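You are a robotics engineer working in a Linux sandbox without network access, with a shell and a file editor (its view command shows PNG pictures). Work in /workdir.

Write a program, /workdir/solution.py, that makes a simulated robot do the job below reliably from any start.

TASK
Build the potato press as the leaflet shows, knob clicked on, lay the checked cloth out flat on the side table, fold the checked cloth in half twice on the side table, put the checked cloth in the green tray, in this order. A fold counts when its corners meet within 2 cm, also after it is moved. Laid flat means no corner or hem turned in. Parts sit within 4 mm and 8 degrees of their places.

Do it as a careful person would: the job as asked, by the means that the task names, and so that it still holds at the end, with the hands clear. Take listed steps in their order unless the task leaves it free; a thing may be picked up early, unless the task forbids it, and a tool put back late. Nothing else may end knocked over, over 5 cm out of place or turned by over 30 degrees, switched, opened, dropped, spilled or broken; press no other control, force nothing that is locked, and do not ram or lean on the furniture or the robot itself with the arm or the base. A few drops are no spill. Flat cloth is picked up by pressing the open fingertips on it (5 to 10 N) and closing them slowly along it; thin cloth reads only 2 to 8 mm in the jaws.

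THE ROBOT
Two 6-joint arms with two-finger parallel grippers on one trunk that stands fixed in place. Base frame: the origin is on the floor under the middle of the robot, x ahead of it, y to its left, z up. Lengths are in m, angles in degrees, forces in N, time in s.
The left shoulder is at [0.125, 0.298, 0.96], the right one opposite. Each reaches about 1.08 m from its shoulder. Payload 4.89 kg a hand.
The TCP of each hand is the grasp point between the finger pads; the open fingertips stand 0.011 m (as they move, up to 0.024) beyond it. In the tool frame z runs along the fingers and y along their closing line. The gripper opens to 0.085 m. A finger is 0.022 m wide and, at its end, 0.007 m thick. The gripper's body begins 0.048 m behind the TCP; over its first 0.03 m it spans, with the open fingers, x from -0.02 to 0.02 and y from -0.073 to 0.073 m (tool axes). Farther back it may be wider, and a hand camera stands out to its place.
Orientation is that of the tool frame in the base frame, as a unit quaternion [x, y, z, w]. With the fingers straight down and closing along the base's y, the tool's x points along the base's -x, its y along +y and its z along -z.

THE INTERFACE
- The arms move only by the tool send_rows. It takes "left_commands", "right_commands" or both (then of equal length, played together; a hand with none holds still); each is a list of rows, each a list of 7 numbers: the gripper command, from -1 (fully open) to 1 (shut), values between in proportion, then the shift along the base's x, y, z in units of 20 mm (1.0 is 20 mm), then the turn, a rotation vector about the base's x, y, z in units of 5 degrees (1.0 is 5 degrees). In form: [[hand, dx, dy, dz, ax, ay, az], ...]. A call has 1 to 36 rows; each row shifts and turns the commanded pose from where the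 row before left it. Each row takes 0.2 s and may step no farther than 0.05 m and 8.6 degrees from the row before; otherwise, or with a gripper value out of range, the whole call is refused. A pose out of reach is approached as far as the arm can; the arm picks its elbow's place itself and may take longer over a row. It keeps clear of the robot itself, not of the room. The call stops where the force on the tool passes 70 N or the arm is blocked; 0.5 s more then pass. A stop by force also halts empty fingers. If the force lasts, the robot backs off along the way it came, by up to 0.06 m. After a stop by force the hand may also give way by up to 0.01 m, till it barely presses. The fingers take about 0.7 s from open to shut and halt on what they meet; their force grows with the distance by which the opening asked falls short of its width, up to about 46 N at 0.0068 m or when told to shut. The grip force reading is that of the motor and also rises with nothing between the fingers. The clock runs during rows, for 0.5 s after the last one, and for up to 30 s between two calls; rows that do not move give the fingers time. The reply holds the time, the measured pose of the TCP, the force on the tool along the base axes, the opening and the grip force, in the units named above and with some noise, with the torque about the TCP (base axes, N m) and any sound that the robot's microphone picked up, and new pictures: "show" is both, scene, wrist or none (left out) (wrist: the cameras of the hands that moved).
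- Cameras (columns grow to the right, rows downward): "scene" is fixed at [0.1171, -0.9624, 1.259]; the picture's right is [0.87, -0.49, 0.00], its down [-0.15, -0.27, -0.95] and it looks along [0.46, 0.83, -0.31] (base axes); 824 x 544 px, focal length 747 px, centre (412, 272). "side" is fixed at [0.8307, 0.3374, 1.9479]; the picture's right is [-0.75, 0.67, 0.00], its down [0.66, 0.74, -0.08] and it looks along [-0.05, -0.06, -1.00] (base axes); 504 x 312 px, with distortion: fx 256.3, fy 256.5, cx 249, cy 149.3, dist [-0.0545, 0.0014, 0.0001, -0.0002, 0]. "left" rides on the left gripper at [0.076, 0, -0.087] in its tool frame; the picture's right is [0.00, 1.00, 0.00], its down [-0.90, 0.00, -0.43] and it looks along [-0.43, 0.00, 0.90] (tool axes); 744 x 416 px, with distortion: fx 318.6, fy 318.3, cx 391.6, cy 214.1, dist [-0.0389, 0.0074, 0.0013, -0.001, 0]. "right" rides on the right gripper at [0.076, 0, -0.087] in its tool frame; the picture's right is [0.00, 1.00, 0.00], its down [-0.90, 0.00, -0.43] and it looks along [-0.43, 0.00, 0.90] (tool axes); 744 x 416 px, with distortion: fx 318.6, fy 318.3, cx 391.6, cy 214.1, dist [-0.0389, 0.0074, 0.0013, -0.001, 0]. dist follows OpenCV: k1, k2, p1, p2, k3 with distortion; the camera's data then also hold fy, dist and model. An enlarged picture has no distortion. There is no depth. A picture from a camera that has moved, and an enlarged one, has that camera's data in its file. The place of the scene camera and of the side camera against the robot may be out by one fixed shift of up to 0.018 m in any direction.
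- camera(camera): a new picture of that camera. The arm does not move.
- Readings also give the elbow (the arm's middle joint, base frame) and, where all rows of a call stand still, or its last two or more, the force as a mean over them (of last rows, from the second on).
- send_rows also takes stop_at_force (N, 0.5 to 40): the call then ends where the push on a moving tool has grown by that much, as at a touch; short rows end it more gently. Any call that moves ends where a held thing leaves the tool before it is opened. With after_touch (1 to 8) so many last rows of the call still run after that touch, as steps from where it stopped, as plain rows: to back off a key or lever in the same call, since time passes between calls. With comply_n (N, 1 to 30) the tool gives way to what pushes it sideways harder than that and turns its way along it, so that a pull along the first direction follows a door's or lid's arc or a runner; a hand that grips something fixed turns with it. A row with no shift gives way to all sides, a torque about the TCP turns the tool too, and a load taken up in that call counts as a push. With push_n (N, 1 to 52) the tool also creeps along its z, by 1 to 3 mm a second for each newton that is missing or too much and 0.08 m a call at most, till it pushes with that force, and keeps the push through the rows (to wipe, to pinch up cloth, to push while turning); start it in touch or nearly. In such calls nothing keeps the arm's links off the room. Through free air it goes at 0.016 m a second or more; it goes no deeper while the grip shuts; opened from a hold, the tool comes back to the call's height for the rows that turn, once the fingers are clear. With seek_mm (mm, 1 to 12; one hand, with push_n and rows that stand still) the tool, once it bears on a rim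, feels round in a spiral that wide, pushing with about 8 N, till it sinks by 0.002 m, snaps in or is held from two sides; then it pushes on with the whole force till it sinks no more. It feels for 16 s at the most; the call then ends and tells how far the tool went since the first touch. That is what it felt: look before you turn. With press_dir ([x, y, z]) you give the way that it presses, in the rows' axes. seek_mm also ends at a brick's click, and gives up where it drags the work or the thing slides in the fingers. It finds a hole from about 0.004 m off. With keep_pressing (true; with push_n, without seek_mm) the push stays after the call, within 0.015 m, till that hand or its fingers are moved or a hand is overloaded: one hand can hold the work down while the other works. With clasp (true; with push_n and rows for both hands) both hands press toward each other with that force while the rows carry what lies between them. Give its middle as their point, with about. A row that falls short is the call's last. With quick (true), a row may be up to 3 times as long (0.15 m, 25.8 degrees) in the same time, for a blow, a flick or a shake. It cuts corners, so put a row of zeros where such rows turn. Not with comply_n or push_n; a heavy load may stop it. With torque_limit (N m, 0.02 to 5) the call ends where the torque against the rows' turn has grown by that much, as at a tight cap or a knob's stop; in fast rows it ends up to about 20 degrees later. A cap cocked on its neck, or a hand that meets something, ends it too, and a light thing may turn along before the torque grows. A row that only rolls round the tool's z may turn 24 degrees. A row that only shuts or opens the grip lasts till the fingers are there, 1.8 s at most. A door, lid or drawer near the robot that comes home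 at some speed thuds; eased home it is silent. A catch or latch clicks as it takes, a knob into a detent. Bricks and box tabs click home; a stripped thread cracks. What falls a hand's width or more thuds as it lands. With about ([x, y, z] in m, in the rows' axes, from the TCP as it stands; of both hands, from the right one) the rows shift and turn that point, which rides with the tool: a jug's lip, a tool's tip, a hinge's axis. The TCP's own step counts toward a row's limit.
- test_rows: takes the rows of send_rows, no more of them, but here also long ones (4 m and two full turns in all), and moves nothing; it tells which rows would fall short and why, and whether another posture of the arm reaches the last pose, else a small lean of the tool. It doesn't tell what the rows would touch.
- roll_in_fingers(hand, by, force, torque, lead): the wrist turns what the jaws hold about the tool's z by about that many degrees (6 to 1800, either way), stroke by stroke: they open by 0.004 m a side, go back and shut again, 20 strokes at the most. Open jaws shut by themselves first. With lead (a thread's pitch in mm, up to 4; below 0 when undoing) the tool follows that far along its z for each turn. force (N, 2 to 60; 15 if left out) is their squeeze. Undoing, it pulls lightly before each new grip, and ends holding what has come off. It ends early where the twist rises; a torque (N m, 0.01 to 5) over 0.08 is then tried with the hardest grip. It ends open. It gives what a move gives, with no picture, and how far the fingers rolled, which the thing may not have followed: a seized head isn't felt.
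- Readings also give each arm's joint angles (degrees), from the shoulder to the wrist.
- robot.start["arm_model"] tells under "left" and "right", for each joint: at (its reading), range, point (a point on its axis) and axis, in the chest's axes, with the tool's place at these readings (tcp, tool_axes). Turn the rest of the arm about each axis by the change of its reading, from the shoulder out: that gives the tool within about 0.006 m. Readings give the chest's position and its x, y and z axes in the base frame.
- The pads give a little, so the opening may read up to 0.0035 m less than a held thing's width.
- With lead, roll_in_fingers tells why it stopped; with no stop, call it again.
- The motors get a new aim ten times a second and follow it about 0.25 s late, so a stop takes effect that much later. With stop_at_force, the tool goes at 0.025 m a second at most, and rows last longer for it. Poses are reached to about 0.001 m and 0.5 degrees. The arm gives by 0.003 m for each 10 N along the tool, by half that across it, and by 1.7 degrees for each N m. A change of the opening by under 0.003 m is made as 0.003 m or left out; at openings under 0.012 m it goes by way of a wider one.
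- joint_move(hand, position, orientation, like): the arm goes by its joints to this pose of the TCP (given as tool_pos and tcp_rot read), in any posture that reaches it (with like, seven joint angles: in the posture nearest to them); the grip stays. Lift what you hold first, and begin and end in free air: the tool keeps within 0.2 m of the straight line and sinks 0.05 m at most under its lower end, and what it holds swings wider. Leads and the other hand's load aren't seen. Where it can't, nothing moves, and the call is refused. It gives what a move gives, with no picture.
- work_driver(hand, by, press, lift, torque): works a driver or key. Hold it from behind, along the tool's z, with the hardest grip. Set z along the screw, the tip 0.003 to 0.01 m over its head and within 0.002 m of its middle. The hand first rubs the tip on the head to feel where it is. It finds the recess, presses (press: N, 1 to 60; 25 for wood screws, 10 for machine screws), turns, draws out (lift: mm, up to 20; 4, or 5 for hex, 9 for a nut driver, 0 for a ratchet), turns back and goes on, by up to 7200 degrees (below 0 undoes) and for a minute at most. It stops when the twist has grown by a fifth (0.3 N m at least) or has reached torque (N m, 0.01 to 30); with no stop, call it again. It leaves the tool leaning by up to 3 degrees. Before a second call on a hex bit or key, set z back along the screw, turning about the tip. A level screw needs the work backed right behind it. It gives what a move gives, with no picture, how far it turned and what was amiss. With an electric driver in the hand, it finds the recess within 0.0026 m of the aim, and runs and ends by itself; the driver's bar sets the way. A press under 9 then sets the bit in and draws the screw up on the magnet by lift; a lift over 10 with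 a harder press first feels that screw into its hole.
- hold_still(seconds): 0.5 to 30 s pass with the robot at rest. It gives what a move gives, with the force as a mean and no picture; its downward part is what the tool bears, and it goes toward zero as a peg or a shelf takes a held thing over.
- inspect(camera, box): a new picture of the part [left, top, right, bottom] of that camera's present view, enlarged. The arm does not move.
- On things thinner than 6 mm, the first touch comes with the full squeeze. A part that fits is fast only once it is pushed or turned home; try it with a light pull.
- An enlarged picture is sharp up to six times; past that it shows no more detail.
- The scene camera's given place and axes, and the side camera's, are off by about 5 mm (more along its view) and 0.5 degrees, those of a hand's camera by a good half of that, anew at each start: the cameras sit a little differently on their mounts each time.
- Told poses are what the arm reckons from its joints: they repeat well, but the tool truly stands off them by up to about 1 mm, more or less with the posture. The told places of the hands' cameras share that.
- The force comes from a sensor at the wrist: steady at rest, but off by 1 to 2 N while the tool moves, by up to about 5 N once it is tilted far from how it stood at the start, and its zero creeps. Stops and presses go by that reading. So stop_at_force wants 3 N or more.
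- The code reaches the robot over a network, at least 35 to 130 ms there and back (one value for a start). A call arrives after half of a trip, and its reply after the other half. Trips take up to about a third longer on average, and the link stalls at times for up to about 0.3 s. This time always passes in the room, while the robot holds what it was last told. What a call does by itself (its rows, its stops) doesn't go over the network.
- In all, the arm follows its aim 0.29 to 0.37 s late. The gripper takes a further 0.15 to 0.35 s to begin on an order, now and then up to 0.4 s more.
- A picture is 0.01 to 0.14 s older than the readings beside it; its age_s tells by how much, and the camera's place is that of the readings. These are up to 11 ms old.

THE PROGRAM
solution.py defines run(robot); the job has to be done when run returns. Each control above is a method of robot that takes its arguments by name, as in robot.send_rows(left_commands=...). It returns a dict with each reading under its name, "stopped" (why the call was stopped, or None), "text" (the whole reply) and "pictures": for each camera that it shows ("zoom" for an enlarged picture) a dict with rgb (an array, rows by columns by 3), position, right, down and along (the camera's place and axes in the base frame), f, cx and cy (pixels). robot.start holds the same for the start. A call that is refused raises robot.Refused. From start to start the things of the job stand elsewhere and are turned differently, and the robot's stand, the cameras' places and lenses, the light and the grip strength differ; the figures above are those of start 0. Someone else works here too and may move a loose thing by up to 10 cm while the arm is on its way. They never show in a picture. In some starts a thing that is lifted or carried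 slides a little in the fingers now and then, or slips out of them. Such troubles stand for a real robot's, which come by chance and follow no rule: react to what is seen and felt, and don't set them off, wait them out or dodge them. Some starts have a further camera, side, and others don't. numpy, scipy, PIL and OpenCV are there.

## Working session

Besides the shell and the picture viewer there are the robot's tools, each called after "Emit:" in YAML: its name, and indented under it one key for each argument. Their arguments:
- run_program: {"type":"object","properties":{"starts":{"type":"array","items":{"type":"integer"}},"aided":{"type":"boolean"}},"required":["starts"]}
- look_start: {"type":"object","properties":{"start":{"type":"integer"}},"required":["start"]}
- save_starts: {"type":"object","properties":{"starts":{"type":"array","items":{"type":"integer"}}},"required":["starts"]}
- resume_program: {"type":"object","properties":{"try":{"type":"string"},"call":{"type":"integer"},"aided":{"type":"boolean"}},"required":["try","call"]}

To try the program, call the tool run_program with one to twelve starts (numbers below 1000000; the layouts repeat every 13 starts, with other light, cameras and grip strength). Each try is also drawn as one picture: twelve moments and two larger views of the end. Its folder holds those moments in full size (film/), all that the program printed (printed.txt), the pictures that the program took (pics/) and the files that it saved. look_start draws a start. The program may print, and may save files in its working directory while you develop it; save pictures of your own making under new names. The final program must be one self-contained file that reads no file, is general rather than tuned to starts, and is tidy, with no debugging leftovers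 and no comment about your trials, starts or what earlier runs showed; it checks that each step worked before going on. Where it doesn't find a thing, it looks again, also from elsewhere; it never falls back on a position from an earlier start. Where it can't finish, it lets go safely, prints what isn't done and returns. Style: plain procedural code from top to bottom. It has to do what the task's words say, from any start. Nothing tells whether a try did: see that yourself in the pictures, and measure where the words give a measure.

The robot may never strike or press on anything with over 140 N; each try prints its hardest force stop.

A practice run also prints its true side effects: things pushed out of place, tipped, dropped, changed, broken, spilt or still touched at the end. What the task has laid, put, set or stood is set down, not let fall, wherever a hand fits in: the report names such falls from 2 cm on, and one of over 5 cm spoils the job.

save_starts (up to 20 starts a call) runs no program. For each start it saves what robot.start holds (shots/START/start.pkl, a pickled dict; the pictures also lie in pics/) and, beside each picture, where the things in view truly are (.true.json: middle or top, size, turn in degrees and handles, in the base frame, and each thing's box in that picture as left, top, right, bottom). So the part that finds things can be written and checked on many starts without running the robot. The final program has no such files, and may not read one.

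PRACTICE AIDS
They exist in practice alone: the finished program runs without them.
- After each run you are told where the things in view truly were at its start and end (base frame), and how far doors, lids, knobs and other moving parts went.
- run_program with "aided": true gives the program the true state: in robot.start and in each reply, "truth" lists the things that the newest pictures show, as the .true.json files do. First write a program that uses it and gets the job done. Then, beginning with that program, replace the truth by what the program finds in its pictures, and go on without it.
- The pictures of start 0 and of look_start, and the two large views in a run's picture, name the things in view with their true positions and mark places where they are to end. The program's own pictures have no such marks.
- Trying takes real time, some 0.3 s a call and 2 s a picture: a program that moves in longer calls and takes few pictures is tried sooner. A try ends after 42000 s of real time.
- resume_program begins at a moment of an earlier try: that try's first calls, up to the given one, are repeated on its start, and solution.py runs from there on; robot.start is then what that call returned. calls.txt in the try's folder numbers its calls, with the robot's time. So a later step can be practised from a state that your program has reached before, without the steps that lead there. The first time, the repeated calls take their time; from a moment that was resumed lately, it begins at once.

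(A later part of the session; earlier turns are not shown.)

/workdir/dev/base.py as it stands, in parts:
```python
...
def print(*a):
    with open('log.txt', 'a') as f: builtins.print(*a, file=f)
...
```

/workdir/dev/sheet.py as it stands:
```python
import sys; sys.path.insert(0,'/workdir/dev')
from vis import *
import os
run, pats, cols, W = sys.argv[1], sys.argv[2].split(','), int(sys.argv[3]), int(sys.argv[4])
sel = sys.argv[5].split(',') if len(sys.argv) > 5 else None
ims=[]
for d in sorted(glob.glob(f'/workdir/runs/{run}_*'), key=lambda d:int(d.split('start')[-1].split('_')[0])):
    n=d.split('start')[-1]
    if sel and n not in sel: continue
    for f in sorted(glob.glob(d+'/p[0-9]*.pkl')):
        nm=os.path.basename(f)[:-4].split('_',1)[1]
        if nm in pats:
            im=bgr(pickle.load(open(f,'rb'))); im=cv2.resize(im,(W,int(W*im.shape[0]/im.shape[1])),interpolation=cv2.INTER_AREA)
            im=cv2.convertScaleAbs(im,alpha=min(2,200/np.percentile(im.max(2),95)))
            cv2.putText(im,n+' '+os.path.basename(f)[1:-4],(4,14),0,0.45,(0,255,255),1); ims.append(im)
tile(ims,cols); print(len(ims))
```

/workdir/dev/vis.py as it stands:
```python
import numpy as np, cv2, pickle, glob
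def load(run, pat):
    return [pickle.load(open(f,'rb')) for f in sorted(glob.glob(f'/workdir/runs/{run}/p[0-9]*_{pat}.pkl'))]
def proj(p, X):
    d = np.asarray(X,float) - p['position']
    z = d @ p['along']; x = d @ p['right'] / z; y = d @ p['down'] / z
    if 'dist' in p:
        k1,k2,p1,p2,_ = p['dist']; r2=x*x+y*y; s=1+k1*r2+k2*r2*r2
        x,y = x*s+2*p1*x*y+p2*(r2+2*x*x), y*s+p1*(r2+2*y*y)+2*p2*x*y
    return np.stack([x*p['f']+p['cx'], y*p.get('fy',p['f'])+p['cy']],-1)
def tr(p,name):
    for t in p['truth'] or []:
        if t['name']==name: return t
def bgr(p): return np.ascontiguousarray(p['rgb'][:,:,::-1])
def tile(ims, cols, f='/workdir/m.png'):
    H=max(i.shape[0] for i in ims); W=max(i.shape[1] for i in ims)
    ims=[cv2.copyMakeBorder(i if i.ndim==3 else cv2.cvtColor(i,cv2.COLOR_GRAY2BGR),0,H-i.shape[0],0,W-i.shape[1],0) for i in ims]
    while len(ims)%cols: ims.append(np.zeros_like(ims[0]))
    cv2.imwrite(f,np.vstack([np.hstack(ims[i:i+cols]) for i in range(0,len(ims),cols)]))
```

```bash
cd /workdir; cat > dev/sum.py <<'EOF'
import sys,glob,re,numpy as np
for d in sorted(glob.glob(f'/workdir/runs/{sys.argv[1]}_*'), key=lambda d:int(d.split('start')[-1])):
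    out=[]
    for l in open(d+'/log.txt'):
        l=l.strip(); k=l.split()[0]
        if k=='start': out.append(l)
        elif k=='sides': out.append('S'+l[6:].replace('0.','.'))
        elif k=='span': out.append('sp'+l.split()[1][1:5])
        elif k in('F1PINCH','F2PINCH','CLAMP'): out.append(l.replace('0.00',''))
        elif k=='GAPS1': out.append('G1'+str((np.array(eval(l[6:]))[:,:2]*1000).round().astype(int).tolist()).replace(' ',''))
        elif k in('GAPS2','GAPS3'):
            c=np.array(eval(l[6:])); out.append(k[0]+k[-1]+' max %d '%(1000*np.linalg.norm(c[:,None]-c,axis=2).max())+str((c[:,:2]*1000).round().astype(int).tolist()).replace(' ',''))
        elif k=='ODD': out.append('ODD '+l[6:12]+l[60:130])
        elif k=='f2': out.append('hemx %.3f'%np.mean(np.array(eval(l[3:])['own_corners'])[:,0]))
    print(' | '.join(out))
EOF
python3 dev/sum.py 010; python3 dev/sheet.py 010 f1,f2,end 6 320
```

```text
start 0 0.05 0.05 7 taut False comb True | sp.261 | S[.306 .331 .33  .238] .92 | sp.303 | S[.333 .326 .321 .327] .99 | F1PINCH 29 23 | G1[[5,7],[14,12]] | F2PINCH 43 61 | hemx 0.573 | G2 max 25 [[-5,-2],[-1,-5],[14,9],[-6,-2]] | CLAMP 0.0145 0.0145 | G3 max 15 [[-2,-3],[-2,-1],[6,7],[-1,-4]]
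start 1 0.06 0.05 7 taut True comb False | sp.279 | S[.312 .239 .271 .263] .77 | sp.252 | S[.295 .332 .276 .321] .93 | sp.277 | S[.313 .333 .333 .312] .98 | F1PINCH 24 24 | G1[[-19,19],[-24,-2]] | F2PINCH 2 48 | hemx 0.582 | G2 max 89 [[3,-33],[5,-41],[-8,40],[1,33]] | CLAMP 33 79 | G3 max 130 [[9,-50],[0,-8],[-64,54],[56,4]]
start 3 0.05 0.05 7 taut True comb True | sp.279 | S[.313 .26  .333 .236] .84 | sp.314 | S[.332 .323 .331 .322] .97 | F1PINCH 25 25 | G1[[6,2],[17,21]] | F2PINCH 47 36 | hemx 0.589 | G2 max 22 [[-3,2],[7,-11],[-3,7],[0,1]] | CLAMP 44 36 | G3 max 24 [[-7,-1],[14,0],[-10,-4],[2,5]]
start 8 0.06 0.065 7 taut False comb True | sp.274 | S[.305 .325 .333 .326] .98 | F1PINCH 91 23 | G1[[-18,7],[-19,17]] | F2PINCH 42 27 | hemx 0.574 | G2 max 39 [[-1,3],[-3,-16],[-7,-2],[10,16]] | CLAMP 68 99 | G3 max 46 [[-6,-2],[14,-15],[2,-9],[-10,25]]
start 13 0.05 0.065 7 taut True comb False | sp.265 | S[.291 .327 .331 .256] .92 | sp.314 | S[.332 .284 .328 .275] .91 | sp.312 | S[.311 .329 .335 .317] .98 | F1PINCH 23 23 | G1[[-3,8],[-19,-7]] | F2PINCH 0.0109 5 | hemx 0.581 | G2 max 123 [[12,-48],[-23,-36],[-4,46],[14,37]] | CLAMP 33 33 | G3 max 96 [[19,-46],[9,-35],[-7,46],[-21,35]]
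start 14 0.06 0.065 7 taut True comb True | sp.277 | S[.29  .229 .3   .254] .75 | sp.284 | S[.33  .325 .321 .322] .97 | F1PINCH 23 23 | G1[[6,0],[15,18]] | F2PINCH 0.0115 32 | hemx 0.578 | G2 max 94 [[-4,-46],[-3,-25],[12,37],[-5,34]] | CLAMP 6 37 | G3 max 110 [[-13,-53],[5,-14],[20,52],[-12,17]]
start 16 0.05 0.08 7 taut False comb True | sp.279 | S[.291 .324 .332 .24 ] .94 | sp.303 | S[.333 .323 .32  .328] .99 | F1PINCH 24 29 | G1[[2,3],[12,21]] | F2PINCH 48 48 | hemx 0.572 | G2 max 29 [[-9,-4],[2,-3],[14,12],[-6,-7]] | CLAMP 0.0137 0.0115 | ODD left han: row 19 (row 19: the arm would meet the other arm; short by 0.013 m | ODD left han: row 4 (row 4: joint 3 at its end (1 is at the shoulder); short by  | G3 max 82 [[14,-8],[22,-6],[-56,9],[20,5]]
start 21 0.06 0.08 7 taut True comb False | sp.282 | S[.303 .324 .333 .312] .97 | F1PINCH 19 23 | G1[[-5,8],[-21,-8]] | F2PINCH 53 34 | hemx 0.581 | G2 max 26 [[-6,5],[-3,-11],[-5,-3],[13,10]] | CLAMP 72 34 | G3 max 35 [[-7,-2],[1,-7],[-5,-5],[12,14]]
start 26 0.05 0.08 7 taut True comb True | sp.268 | S[.291 .316 .332 .254] .92 | sp.315 | S[.33  .325 .335 .328] .98 | F1PINCH 24 24 | G1[[7,3],[3,6]] | F2PINCH 49 51 | hemx 0.573 | G2 max 30 [[-10,-7],[-3,-6],[13,13],[-2,0]] | CLAMP 81 41 | G3 max 27 [[-2,-9],[-4,-9],[4,10],[4,7]]
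start 27 0.06 0.065 14 taut False comb True | sp.280 | S[.318 .236 .332 .271] .84 | sp.303 | S[.333 .329 .33  .326] .98 | F1PINCH 23 4 | G1[[10,-3],[27,6]] | F2PINCH 0.0116 26 | hemx 0.578 | G2 max 156 [[5,-70],[1,-50],[4,57],[-8,64]] | CLAMP 0.0106 73 | G3 max 128 [[-16,-55],[35,-16],[36,7],[-55,65]]
start 29 0.05 0.065 14 taut True comb False | sp.279 | S[.316 .269 .332 .244] .85 | sp.315 | S[.332 .323 .331 .325] .98 | F1PINCH 22 3 | G1[[5,1],[18,22]] | F2PINCH 0.0107 33 | hemx 0.565 | G2 max 96 [[-16,-38],[-3,-44],[8,44],[10,38]] | CLAMP 37 96 | ODD left han: row 22 (row 22: the arm would meet the other arm; short by 0.01 m  | G3 max 99 [[23,-43],[36,-22],[-35,21],[-23,43]]
start 34 0.06 0.065 14 taut True comb True | sp.279 | S[.283 .32  .334 .261] .95 | sp.313 | S[.326 .322 .33  .319] .98 | F1PINCH 24 2 | G1[[4,6],[15,22]] | F2PINCH 35 29 | hemx 0.572 | G2 max 41 [[-6,-12],[-5,-9],[11,23],[-1,-3]] | CLAMP 77 44 | G3 max 63 [[2,-24],[-2,-4],[1,35],[-1,-7]]
36
```

View /workdir/m.png

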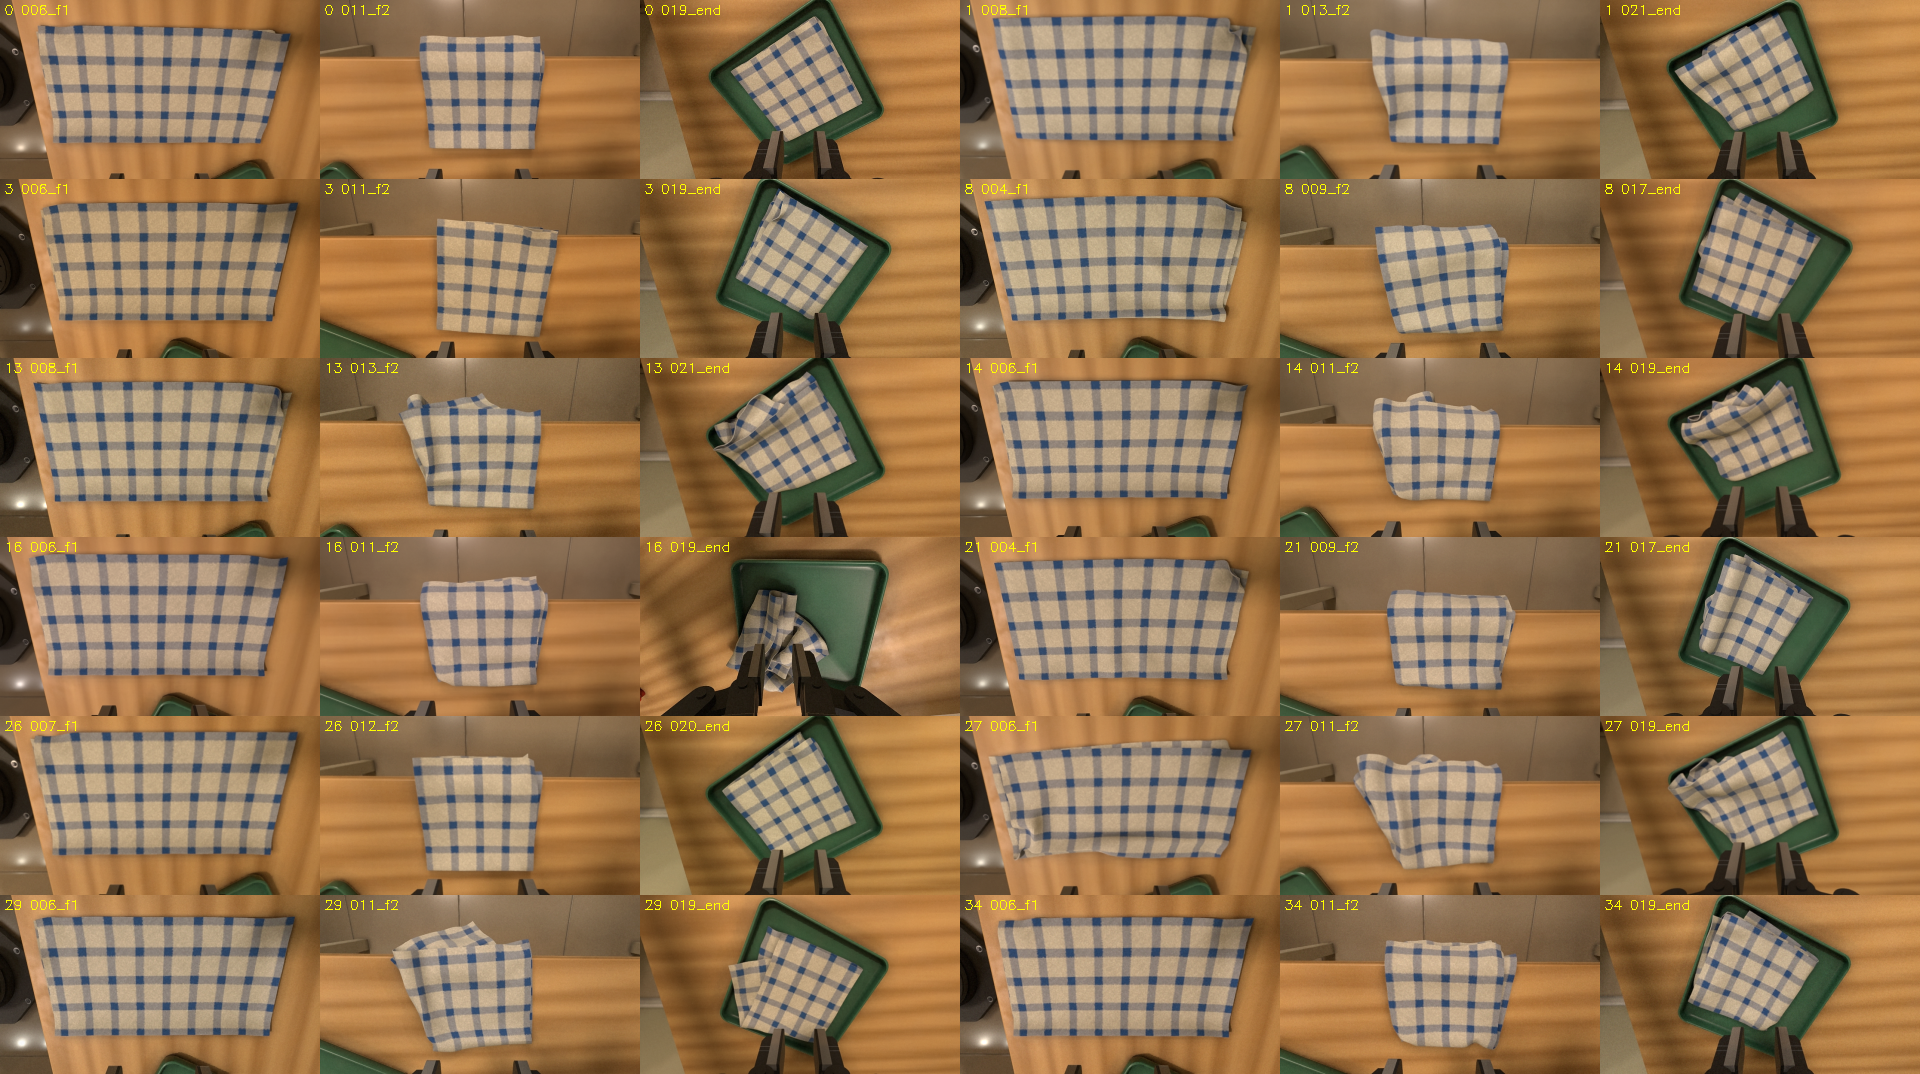

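```bash
cd /workdir; cat dev/base.py; cat dev/e9.py
```

```text
import numpy as np, cv2, pickle, time
from scipy.spatial.transform import Rotation as Rot

S = {}
HANDS = ('left', 'right')
def down(yaw=0.0, lean=0.0, toward=0.0):
    """fingers down, turned by yaw about base z, then leant so the tips point toward the heading"""
    a = np.radians(toward)
    return Rot.from_rotvec(np.radians(lean) * np.array([np.sin(a), -np.cos(a), 0])) * Rot.from_euler('z', yaw, degrees=True) * Rot.from_quat([0, 1, 0, 0])
def note(r):
    S['r'] = r
    return r
def pos(h): return np.array(S['r'][h + '_tool_pos'], float)
def rot(h): return Rot.from_quat(S['r'][h + '_tcp_rot'])
def force(h): return np.array(S['r'][h + '_force'], float)
def width(h): return S['r'][h + '_grip_width']
def gcmd(w): return float(np.clip(1 - 2 * w / 0.085, -1, 1))
def init(robot, g=None):
    S['robot'] = robot; S['r'] = robot.start; S['n']=0
    S['m'] = {}
    for h in HANDS:
        p0 = robot.start.get('pictures', {}).get(h) or robot.camera(camera=h)['pictures'][h]
        S['m'][h] = (p0, rot(h), pos(h))
    S['g'] = {h: (1.0 if width(h) < 0.012 else gcmd(width(h))) for h in HANDS}
def slack(h, p, R):
    z = R.apply([0, 0, 1]); s = 1 if h == 'left' else -1
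    w = np.array(p) - 0.242 * z - [0.06, 0.42 * s, 0.96]
    a = np.arctan2(w[1], w[0]) + s * np.arcsin(0.134 / np.hypot(w[0], w[1]))
    n = np.array([-np.sin(a), np.cos(a), 0])
    e = np.cross(z, n); e /= np.linalg.norm(e)
    w4 = w - 0.1 * e
    return 0.816 - np.linalg.norm(w4 - (w4 @ n) * n)
def play(paths, step=0.04, turn=8.0, **kw):
    """paths: hand -> list of (p, R) or (p, R, g)"""
    rows = {h: [] for h in paths}
    cur = {h: (pos(h), rot(h)) for h in paths}
    for k in range(len(next(iter(paths.values())))):
        n = 1; d = {}
        for h in paths:
            w = paths[h][k]
            p = np.array(w[0], float); R = w[1] if w[1] is not None else cur[h][1]
            g = w[2] if len(w) > 2 else S['g'][h]
            d[h] = (p - cur[h][0], (R * cur[h][1].inv()).as_rotvec(degrees=True), S['g'][h], g)
            n = max(n, int(np.ceil(np.linalg.norm(d[h][0]) / step)), int(np.ceil(np.linalg.norm(d[h][1]) / turn)))
            cur[h] = (p, R); S['g'][h] = g
        for h in paths:
            dp, dr, g0, g1 = d[h]
            rows[h] += [[float(g0 + (g1 - g0) * (i + 1) / n), *map(float, dp / n / 0.02), *map(float, dr / n / 5)] for i in range(n)]
    N = len(next(iter(rows.values())))
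    for i in range(0, N, 36):
        r = note(S['robot'].send_rows(**{h + '_commands': rows[h][i:i + 36] for h in paths}, **kw))
        odd = [l for l in r['text'].split('\n') if 'reach' in l or 'short' in l or 'meet' in l]
        if odd: print('ODD', odd)
        if r['stopped']:
            print('stopped', r['stopped']); break
    return r
def go(h, p, R=None, g=None, **kw):
    return play({h: [(p, R) if g is None else (p, R, g)]}, **kw)
def grip(hs, g, n=1, **kw):
    hs = [hs] if isinstance(hs, str) else hs
    rows = {h + '_commands': [[float(S['g'][h] + (g - S['g'][h]) * (i + 1) / n), 0, 0, 0, 0, 0, 0] for i in range(n)] for h in hs}
    for h in hs: S['g'][h] = g
    return note(S['robot'].send_rows(**rows, **kw))
def snap(c, name=None, box=None):
    r = S['robot'].camera(camera=c) if box is None else S['robot'].inspect(camera=c, box=box)
    p = list(r['pictures'].values())[0]
    S['n']+=1
    S['t'] = r.get('truth')
    pickle.dump(dict(p, truth=r.get('truth')), open(f"p{S['n']:03d}_{name or c}.pkl", 'wb'))
    return p
def truth(name):
    for x in S.get('t') or S['robot'].start['truth']:
        if x['name'] == name: return x
def st(h, tag=''):
    print(tag, h, 't', S['r']['clock'], pos(h), 'F', force(h), 'w', width(h), 'gf', S['r'][h + '_grip_force'], S['r']['stopped'])
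def ct(tag=''):
    t = truth('checked cloth')
    print(tag, t and {k: t[k] for k in t if k in ('own_corners', 'lies_open', 'top_z', 'centre')})
def proj(p, X):
    d = np.array(X) - p['position']
    return np.array([d @ p['right'], d @ p['down']]) / (d @ p['along']) * p['f'] + [p['cx'], p['cy']]
def cam_now(h):
    p0, R0, t0 = S['m'][h]
    D = rot(h) * R0.inv()
    return dict(p0, position=pos(h) + D.apply(p0['position'] - t0), right=D.apply(p0['right']), down=D.apply(p0['down']), along=D.apply(p0['along']))
def zoom(h, X, r, name):
    c = cam_now(h); u = proj(c, X); s = r * c['f'] / ((np.array(X) - c['position']) @ c['along'])
    return snap(h, name, box=[int(max(0, u[0] - s)), int(max(0, u[1] - s)), int(min(744, u[0] + s)), int(min(416, u[1] + s))])
BK = [(0.871,0.436),(0.867,0.509),(0.781,0.367),(0.817,0.53),(0.765,0.409),(0.765,0.416),(0.797,0.457),(0.867,0.447),(0.9,0.45),(0.878,0.494),(0.886,0.443),(0.678,0.304),(0.874,0.477)]
def layout():
    return int(np.argmin(np.linalg.norm(np.array(BK) - truth('press beaker')['centre'][:2], axis=1)))
def unit(v): return np.array(v, float) / np.linalg.norm(v)
def head(v): return float(np.degrees(np.arctan2(v[1], v[0])))
def dirv(a): return np.array([np.cos(np.radians(a)), np.sin(np.radians(a))])
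def wrap(a, m=360): return (a + m / 2) % m - m / 2
def reach(h, p, yaw, margin=0.02):
    t = head(np.array(p[:2]) - [0.06, 0.42 if h == 'left' else -0.42])
    for lean in range(0, 50, 2):
        R = down(yaw, lean, t)
        if slack(h, p, R) > margin: break
    return R
def corners(): return np.array(truth('checked cloth')['own_corners'])
import os, builtins
def print(*a):
    with open('log.txt', 'a') as f: builtins.print(*a, file=f)
def startno(): return int(os.getcwd().split('start')[-1].split('_')[0]) if 'start' in os.getcwd() else 0
Z = 0.74
def pinch(spots, w=0.035, push=7, per=0.005):
    """spots: hand -> (xy, yaw)"""
    Rs = {h: reach(h, [*p, Z+0.025], yaw, 0.008) for h, (p, yaw) in spots.items()}
    tcp = {h: np.array([*p, Z]) - 0.024 * Rs[h].apply([0,0,1]) for h, (p, yaw) in spots.items()}
    play({h: [(tcp[h] + [0,0,0.08], reach(h, tcp[h] + [0,0,0.08], spots[h][1]), gcmd(w)), (tcp[h] + [0,0,0.03], Rs[h]), (tcp[h] + [0,0,0.012], Rs[h]), (tcp[h] + [0,0,0.003], Rs[h])] for h in spots}, step=0.05)
    gs = [gcmd(w)] * 2 + [gcmd(x) for x in np.arange(w - per, 0.0115, -per)] + [1.0] * 3
    t = S['r']['clock']
    note(S['robot'].send_rows(**{h + '_commands': [[float(g), 0,0,0,0,0,0] for g in gs] for h in spots}, push_n=push, press_dir=[0,0,-1]))
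    for h in spots:
        S['g'][h] = 1.0; st(h, 'pinch %.1fs' % (S['r']['clock'] - t))
def look(name, X, r, z=1.1):
    go('left', [X[0] - 0.04, X[1], z], reach('left', [X[0] - 0.04, X[1], z], 0), step=0.05)
    zoom('left', [*X, Z], r, name); ct(name)
def szoom(X, r, name):
    if 'scene' not in S: S['scene'] = S['robot'].start.get('pictures', {}).get('scene') or S['robot'].camera(camera='scene')['pictures']['scene']
    c = S['scene']; u = proj(c, X); s = r * c['f'] / ((np.array(X) - c['position']) @ c['along']); H, W = c['rgb'].shape[:2]
    b = [int(max(0, u[0] - s)), int(max(0, u[1] - s * .66)), int(min(W, u[0] + s)), int(min(H, u[1] + s * .66))]
    return snap('scene', name, box=b if b[2] > b[0] + 20 and b[3] > b[1] + 20 else None)
def tip(h): return pos(h) + 0.024 * rot(h).apply([0, 0, 1])
def at(p, R, *g): return (np.array(p, float) - 0.024 * R.apply([0, 0, 1]), R, *g)
def atr(h, p, yaw, *g):
    t = head(np.array(p[:2]) - [0.06, 0.42 if h == 'left' else -0.42])
    for lean in range(0, 60, 2):
        w = at(p, down(yaw, lean, t), *g)
        if slack(h, w[0], w[1]) > 0.012: break
    return w
SG = {'left': 1, 'right': -1}
def atb(h, p, R0, *g):
    t = np.radians(head(np.array(p[:2]) - [0.06, 0.42 * SG[h]]))
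    for lean in range(0, 60, 2):
        w = at(p, Rot.from_rotvec(np.radians(lean) * np.array([np.sin(t), -np.cos(t), 0])) * R0, *g)
        if slack(h, w[0], w[1]) > 0.012: break
    return w
STARTS = [0,1,3,8,13,14,16,21,26,27,29,34]
PARK = ([0.55, -0.28, 1.0], down(0))
def atp(h, p, yaw, *g):
    t = head(np.array(p[:2]) - [0.06, 0.42 * SG[h]]); t = yaw if abs(wrap(yaw - t)) < 90 else yaw + 180
    for lean in range(0, 50, 2):
        w = at(p, down(yaw, lean, t), *g)
        if slack(h, w[0], w[1]) > 0.012: break
    return w
def pinch2(spots, ws, push=7, per=0.005):
    """spots: hand -> (xy, yaw)"""
    play({h: [atp(h, [*p, Z + dz], R, gcmd(ws)) for dz in (0.08, 0.03, 0.014, 0.005)] for h, (p, R) in spots.items()}, step=0.05)
    gs = [gcmd(ws)] * 2 + [gcmd(x) for x in np.arange(ws - per, 0.0115, -per)] + [1.0] * 3
    t = S['r']['clock']
    note(S['robot'].send_rows(**{h + '_commands': [[float(g), 0,0,0,0,0,0] for g in gs] for h in spots}, push_n=push, press_dir=[0,0,-1]))
    for h in spots:
        S['g'][h] = 1.0; st(h, 'pinch %.1fs' % (S['r']['clock'] - t))
def near_corners():
    c = corners(); o = np.argsort(c[:,0]); near = sorted(o[:2], key=lambda i: -c[i,1])
    out = {}
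    for h, i, j in ((HANDS[0], *near), (HANDS[1], *near[::-1])):
        v = unit((c[j] - c[i])[:2]); u = np.array([-v[1], v[0]]); u *= np.sign(u[0])
        out[h] = (c[i,:2] + 0.013 * v, u)
    return out
def corner_pinch():
    done = {}
    for w, o in ((0.035, -0.005), (0.045, -0.002), (0.045, 0.008)):
        f = {h: v for h, v in near_corners().items() if h not in done}
        spots = {h: (p + (o + w / 2) * d, head(d) - 90 * SG[h]) for h, (p, d) in f.items()}
        pinch(spots, w)
        play({h: [(pos(h) + [0, 0, 0.015], None)] for h in spots}, step=0.015)
        for h in spots:
            ok = 0.0009 < width(h) < 0.0062
            print('TRIAL', h, w, o, ok, width(h), S['r'][h + '_grip_force'])
            if ok: done[h] = 1
            else:
                grip(h, gcmd(0.04)); go(h, pos(h) + [0, 0, 0.05]); snap(h, 'miss')
        if len(done) == 2: return True
def hang(yaws, yc, s0, z):
    play({h: [atr(h, tip(h) + [-0.03, 0, 0.15], yaws[h]), atr(h, [0.62, yc + SG[h] * s0, z + 0.02], yaws[h]), atr(h, [0.54, yc + SG[h] * s0, z], yaws[h])] for h in HANDS}, step=0.05)
def stretch(half, f=6):
    s0 = (tip('left')[1] - tip('right')[1]) / 2
    play({h: [(pos(h) + [0, SG[h] * (half - s0), 0], None)] for h in HANDS}, step=0.005, stop_at_force=f)
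    s = (tip('left')[1] - tip('right')[1]) / 2
    print('span', 2 * s, width('left'), width('right'), force('left'), force('right'))
    return s - (0.005 if f == 6 else 0.001) * bool(S['r']['stopped'])
def drag(yaws, yc, half, xe, dz, name, step=0.05, comb=0):
    play({h: [atr(h, [x, yc + SG[h] * half, z], yaws[h]) for x, z in ((0.55, 0.84), (0.64, 0.78), (xe - 0.02, Z + dz + 0.008), (xe, Z + dz))] for h in HANDS}, step=step)
    szoom([xe - 0.08, yc, Z + 0.03], 0.22, name + 'laid'); ct(name + 'laid')
    grip(HANDS, gcmd(0.025 if comb else 0.04), 1)
    p = {h: [(pos(h) + [0, 0, z], None) for z in (0.012, 0.03, 0.07)] for h in HANDS}
    if comb: p = {h: [atr(h, tip(h) + [x, 0, z], yaws[h]) for x, z in ((0.015, 0.002), (0.035, 0.005), (0.04, 0.02), (0.02, 0.07))] for h in HANDS}
    p['left'].append(([xe - 0.16 if xe > 0.85 else xe - 0.08, yc, 1.1 if xe > 0.85 else 1.0], down(0))); p['right'].append(PARK)
    play(p, step=0.05)
    zoom('left', [xe - 0.16 if xe > 0.85 else xe - 0.07, yc, Z], 0.21 if xe > 0.85 else 0.13, name); ct(name)
def run(robot):
    init(robot)
    idx = STARTS.index(startno())
    W1 = [0.05, 0.06][idx % 2]; W2 = [0.05, 0.065, 0.08, 0.065][idx // 3]; P2 = 14 if idx // 3 == 3 else 7; taut = idx % 3 != 0; comb = idx % 3 != 1
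    print('start', startno(), W1, W2, P2, 'taut', taut, 'comb', comb)
    c = corners(); m = np.array(truth('checked cloth')['centre'])
    tr = truth('cloth tray'); a = np.radians(tr['yaw'] % 90); ty = tr['top'][1] + 0.115 * (np.cos(a) + np.sin(a)) - 0.008
    yc = ty + 0.016 + 0.165
    d = unit((m - c[3])[:2]); yl = wrap(head(d) + 90, 180); relL = head(d) - yl
    p = c[3,:2] + 0.016 * d
    play({'left': [([p[0]-0.05, p[1], 0.95], down(yl), gcmd(0.045))], 'right': [([0.6,0.0,1.0], down(20))]}, step=0.05)
    d = unit((m - c[0])[:2] * [1, 0.5]); yr = 0.5 * (head(d) + 35)
    pinch({'left': (p, yl)}, 0.04)
    pinch({'right': (c[0,:2] + 0.015 * d, yr)}, 0.04)
    yaws = {'left': wrap(-70 - relL), 'right': 50}
    hang(yaws, yc, 0.11, 1.06); half = stretch(0.155)
    drag(yaws, yc, half, 0.94, 0.007, 'flat')
    Y = {'left': -90, 'right': 90}
    for k in range(3):
        c = corners(); sides = np.linalg.norm(c - np.roll(c, 1, 0), axis=1)
        print('sides', sides.round(3), truth('checked cloth')['lies_open'])
        if sides.min() > 0.3 and truth('checked cloth')['lies_open'] > 0.93: break
        if k == 2 or truth('checked cloth')['lies_open'] < 0.5 or not corner_pinch(): return
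        hang(Y, yc, 0.13, 1.06); half = stretch(0.165, 4) if taut else stretch(0.152)
        drag(Y, yc, half, 0.92, 0.007, 'flat', comb=comb)
    Y1 = {'left': -180, 'right': 0}
    for k in range(2):
        c = corners()[:, :2]; o = np.argsort(c[:,0]); near = sorted(o[:2], key=lambda i: -c[i,1]); far = sorted(o[2:], key=lambda i: -c[i,1])
        mid = {'left': c[far].mean(0), 'right': c[near].mean(0)}; u = unit(mid['left'] - mid['right'])
        Y1 = {'left': 0, 'right': 0}
        pinch2({h: (mid[h] - SG[h] * 0.014 * u, head(u) + Y1[h]) for h in HANDS}, W1)
        play({h: [(pos(h) + [0, 0, 0.02], None)] for h in HANDS}, step=0.02)
        print('F1PINCH', width('left'), width('right'))
        if min(width(h) for h in HANDS) > 0.0009: break
        grip(HANDS, gcmd(0.05)); play({h: [(pos(h) + [0, 0, 0.05], None)] for h in HANDS}); snap('left', 'miss')
    else: return
    half = np.linalg.norm(tip('left') - tip('right')) / 2; ye = ty + 0.055
    way = [(yc, 0.86), (yc + 0.02, 0.92), (ye + 0.2, 0.915), (ye + 0.17, 0.875), (ye + 0.05, 0.765), (ye, 0.748)]
    play({h: [atr(h, [0.785 + SG[h] * half, y, z], Y1[h]) for y, z in way] for h in HANDS}, step=0.03)
    szoom([0.78, yc, Z + 0.03], 0.22, 'f1laid'); ct('f1laid')
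    grip(HANDS, gcmd(0.04), 1)
    p = {h: [(pos(h) + [0, 0, z], None) for z in (0.012, 0.03, 0.07)] for h in HANDS}
    p['right'].append(([0.55, -0.15, 0.95], down(45))); p['left'].append(([0.85, yc, 0.95], down(-45)))
    p['right'].append(([0.55, -0.2, 0.95], down(90))); p['left'].append(([0.785, ye + 0.06, 1.0], down(-90)))
    play(p, step=0.05)
    zoom('left', [0.785, ye + 0.06, Z], 0.13, 'f1'); ct('f1')
    c1 = corners(); print('GAPS1', (c1[[near[0], far[0]]] - c1[[near[1], far[1]]]).round(3).tolist())
    c = corners()[:, :2]
    u = unit(c[far].mean(0) - c[near].mean(0)); v = np.array([-u[1], u[0]]); m = c.mean(0)
    gap = abs(((c[[near[0], far[0]]] - c[[near[1], far[1]]]) @ v).mean())
    spots = {'left': m - (0.014 + gap / 2) * v, 'right': m - (0.162 - 0.017) * v}
    pinch2({h: (spots[h], head(u) + Y[h]) for h in HANDS}, W2, P2)
    play({h: [(pos(h) + [0, 0, 0.03], None)] for h in HANDS}, step=0.015)
    print('F2PINCH', width('left'), width('right')); snap('right', 'f2p'); snap('left', 'f2p')
    half = np.linalg.norm(spots['left'] - spots['right']) / 2; yc = ty + 0.15
    play({h: [atr(h, [*tip(h)[:2], 0.92], Y[h]), atr(h, [0.55, yc - 0.03 + SG[h] * half, 0.92], Y[h])] for h in HANDS}, step=0.04)
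    szoom([0.55, yc, 0.85], 0.22, 'f2hang'); ct('f2hang')
    over = [0.025, 0.035][idx % 2]
    drag(Y, yc - 0.03, half, 0.6 - over + 0.165 - W2 / 2, 0.012, 'f2', 0.03)
    c = corners(); print('GAPS2', (c - c.mean(0)).round(3).tolist())
    szoom([0.62, yc, Z], 0.15, 'f2side')
    yc -= 0.03
    def low(h, x, z, lean, *g): return at([x, yc + SG[h] * half, z], down(Y[h], lean, 0), *g)
    play({h: [at([0.6, yc + SG[h] * 0.12, 0.92], down(Y[h], 30, 0), gcmd(0.07)), low(h, 0.54, 0.78, 72), low(h, 0.555, 0.725, 72), low(h, 0.596, 0.725, 72)] for h in HANDS}, step=0.04)
    snap('left', 'clamp0'); snap('right', 'clamp0')
    play({h: [low(h, 0.596, 0.736, 72, gcmd(0.04)), low(h, 0.597, 0.745, 72, gcmd(0.02)), low(h, 0.597, 0.746, 72, 1.0)] for h in HANDS}, step=0.003)
    grip(HANDS, 1.0, 1)
    print('CLAMP', width('left'), width('right')); snap('left', 'clamp1'); snap('right', 'clamp1')
    play({h: [low(h, 0.6, 0.77, 68), low(h, 0.66, 0.94, 35)] for h in HANDS}, step=0.04)
    szoom([0.66, yc, 0.85], 0.22, 'carry'); ct('carry')
    T = np.array(tr['top'][:2]); a = (tr['yaw'] + 10) % 90 - 10; d = dirv(a); n = dirv(a + 90)
    path = {h: [atb(h, [*((T + [0.66, yc]) / 2 + SG[h] * half * dirv(a / 2 + 90)), 0.95], down(a / 2 + Y[h], 20, a / 2))] for h in HANDS}
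    for h in HANDS:
        for s, z in ((0.06, 0.19), (0.085, 0.15), (0.02, 0.085), (-0.04, 0.03), (-0.062, 0.012)):
            path[h].append(atb(h, [*(T + s * d + SG[h] * half * n), 0.744 + z], down(a + Y[h], 15, a)))
    play(path, step=0.03)
    szoom([*T, Z + 0.03], 0.2, 'intray')
    grip(HANDS, gcmd(0.02), 1)
    p = {h: [(pos(h) - s * rot(h).apply([0, 0, 1]), None) for s in (0.02, 0.04, 0.1)] for h in HANDS}
    p['left'].append(([0.6, 0.3, 1.05], down(0))); p['right'].append(atr('right', [T[0] - 0.05, T[1], 0.98], 0))
    play(p, step=0.04)
    zoom('right', [*T, Z], 0.16, 'end'); ct('end')
    c = corners(); print('GAPS3', (c - c.mean(0)).round(3).tolist())
```

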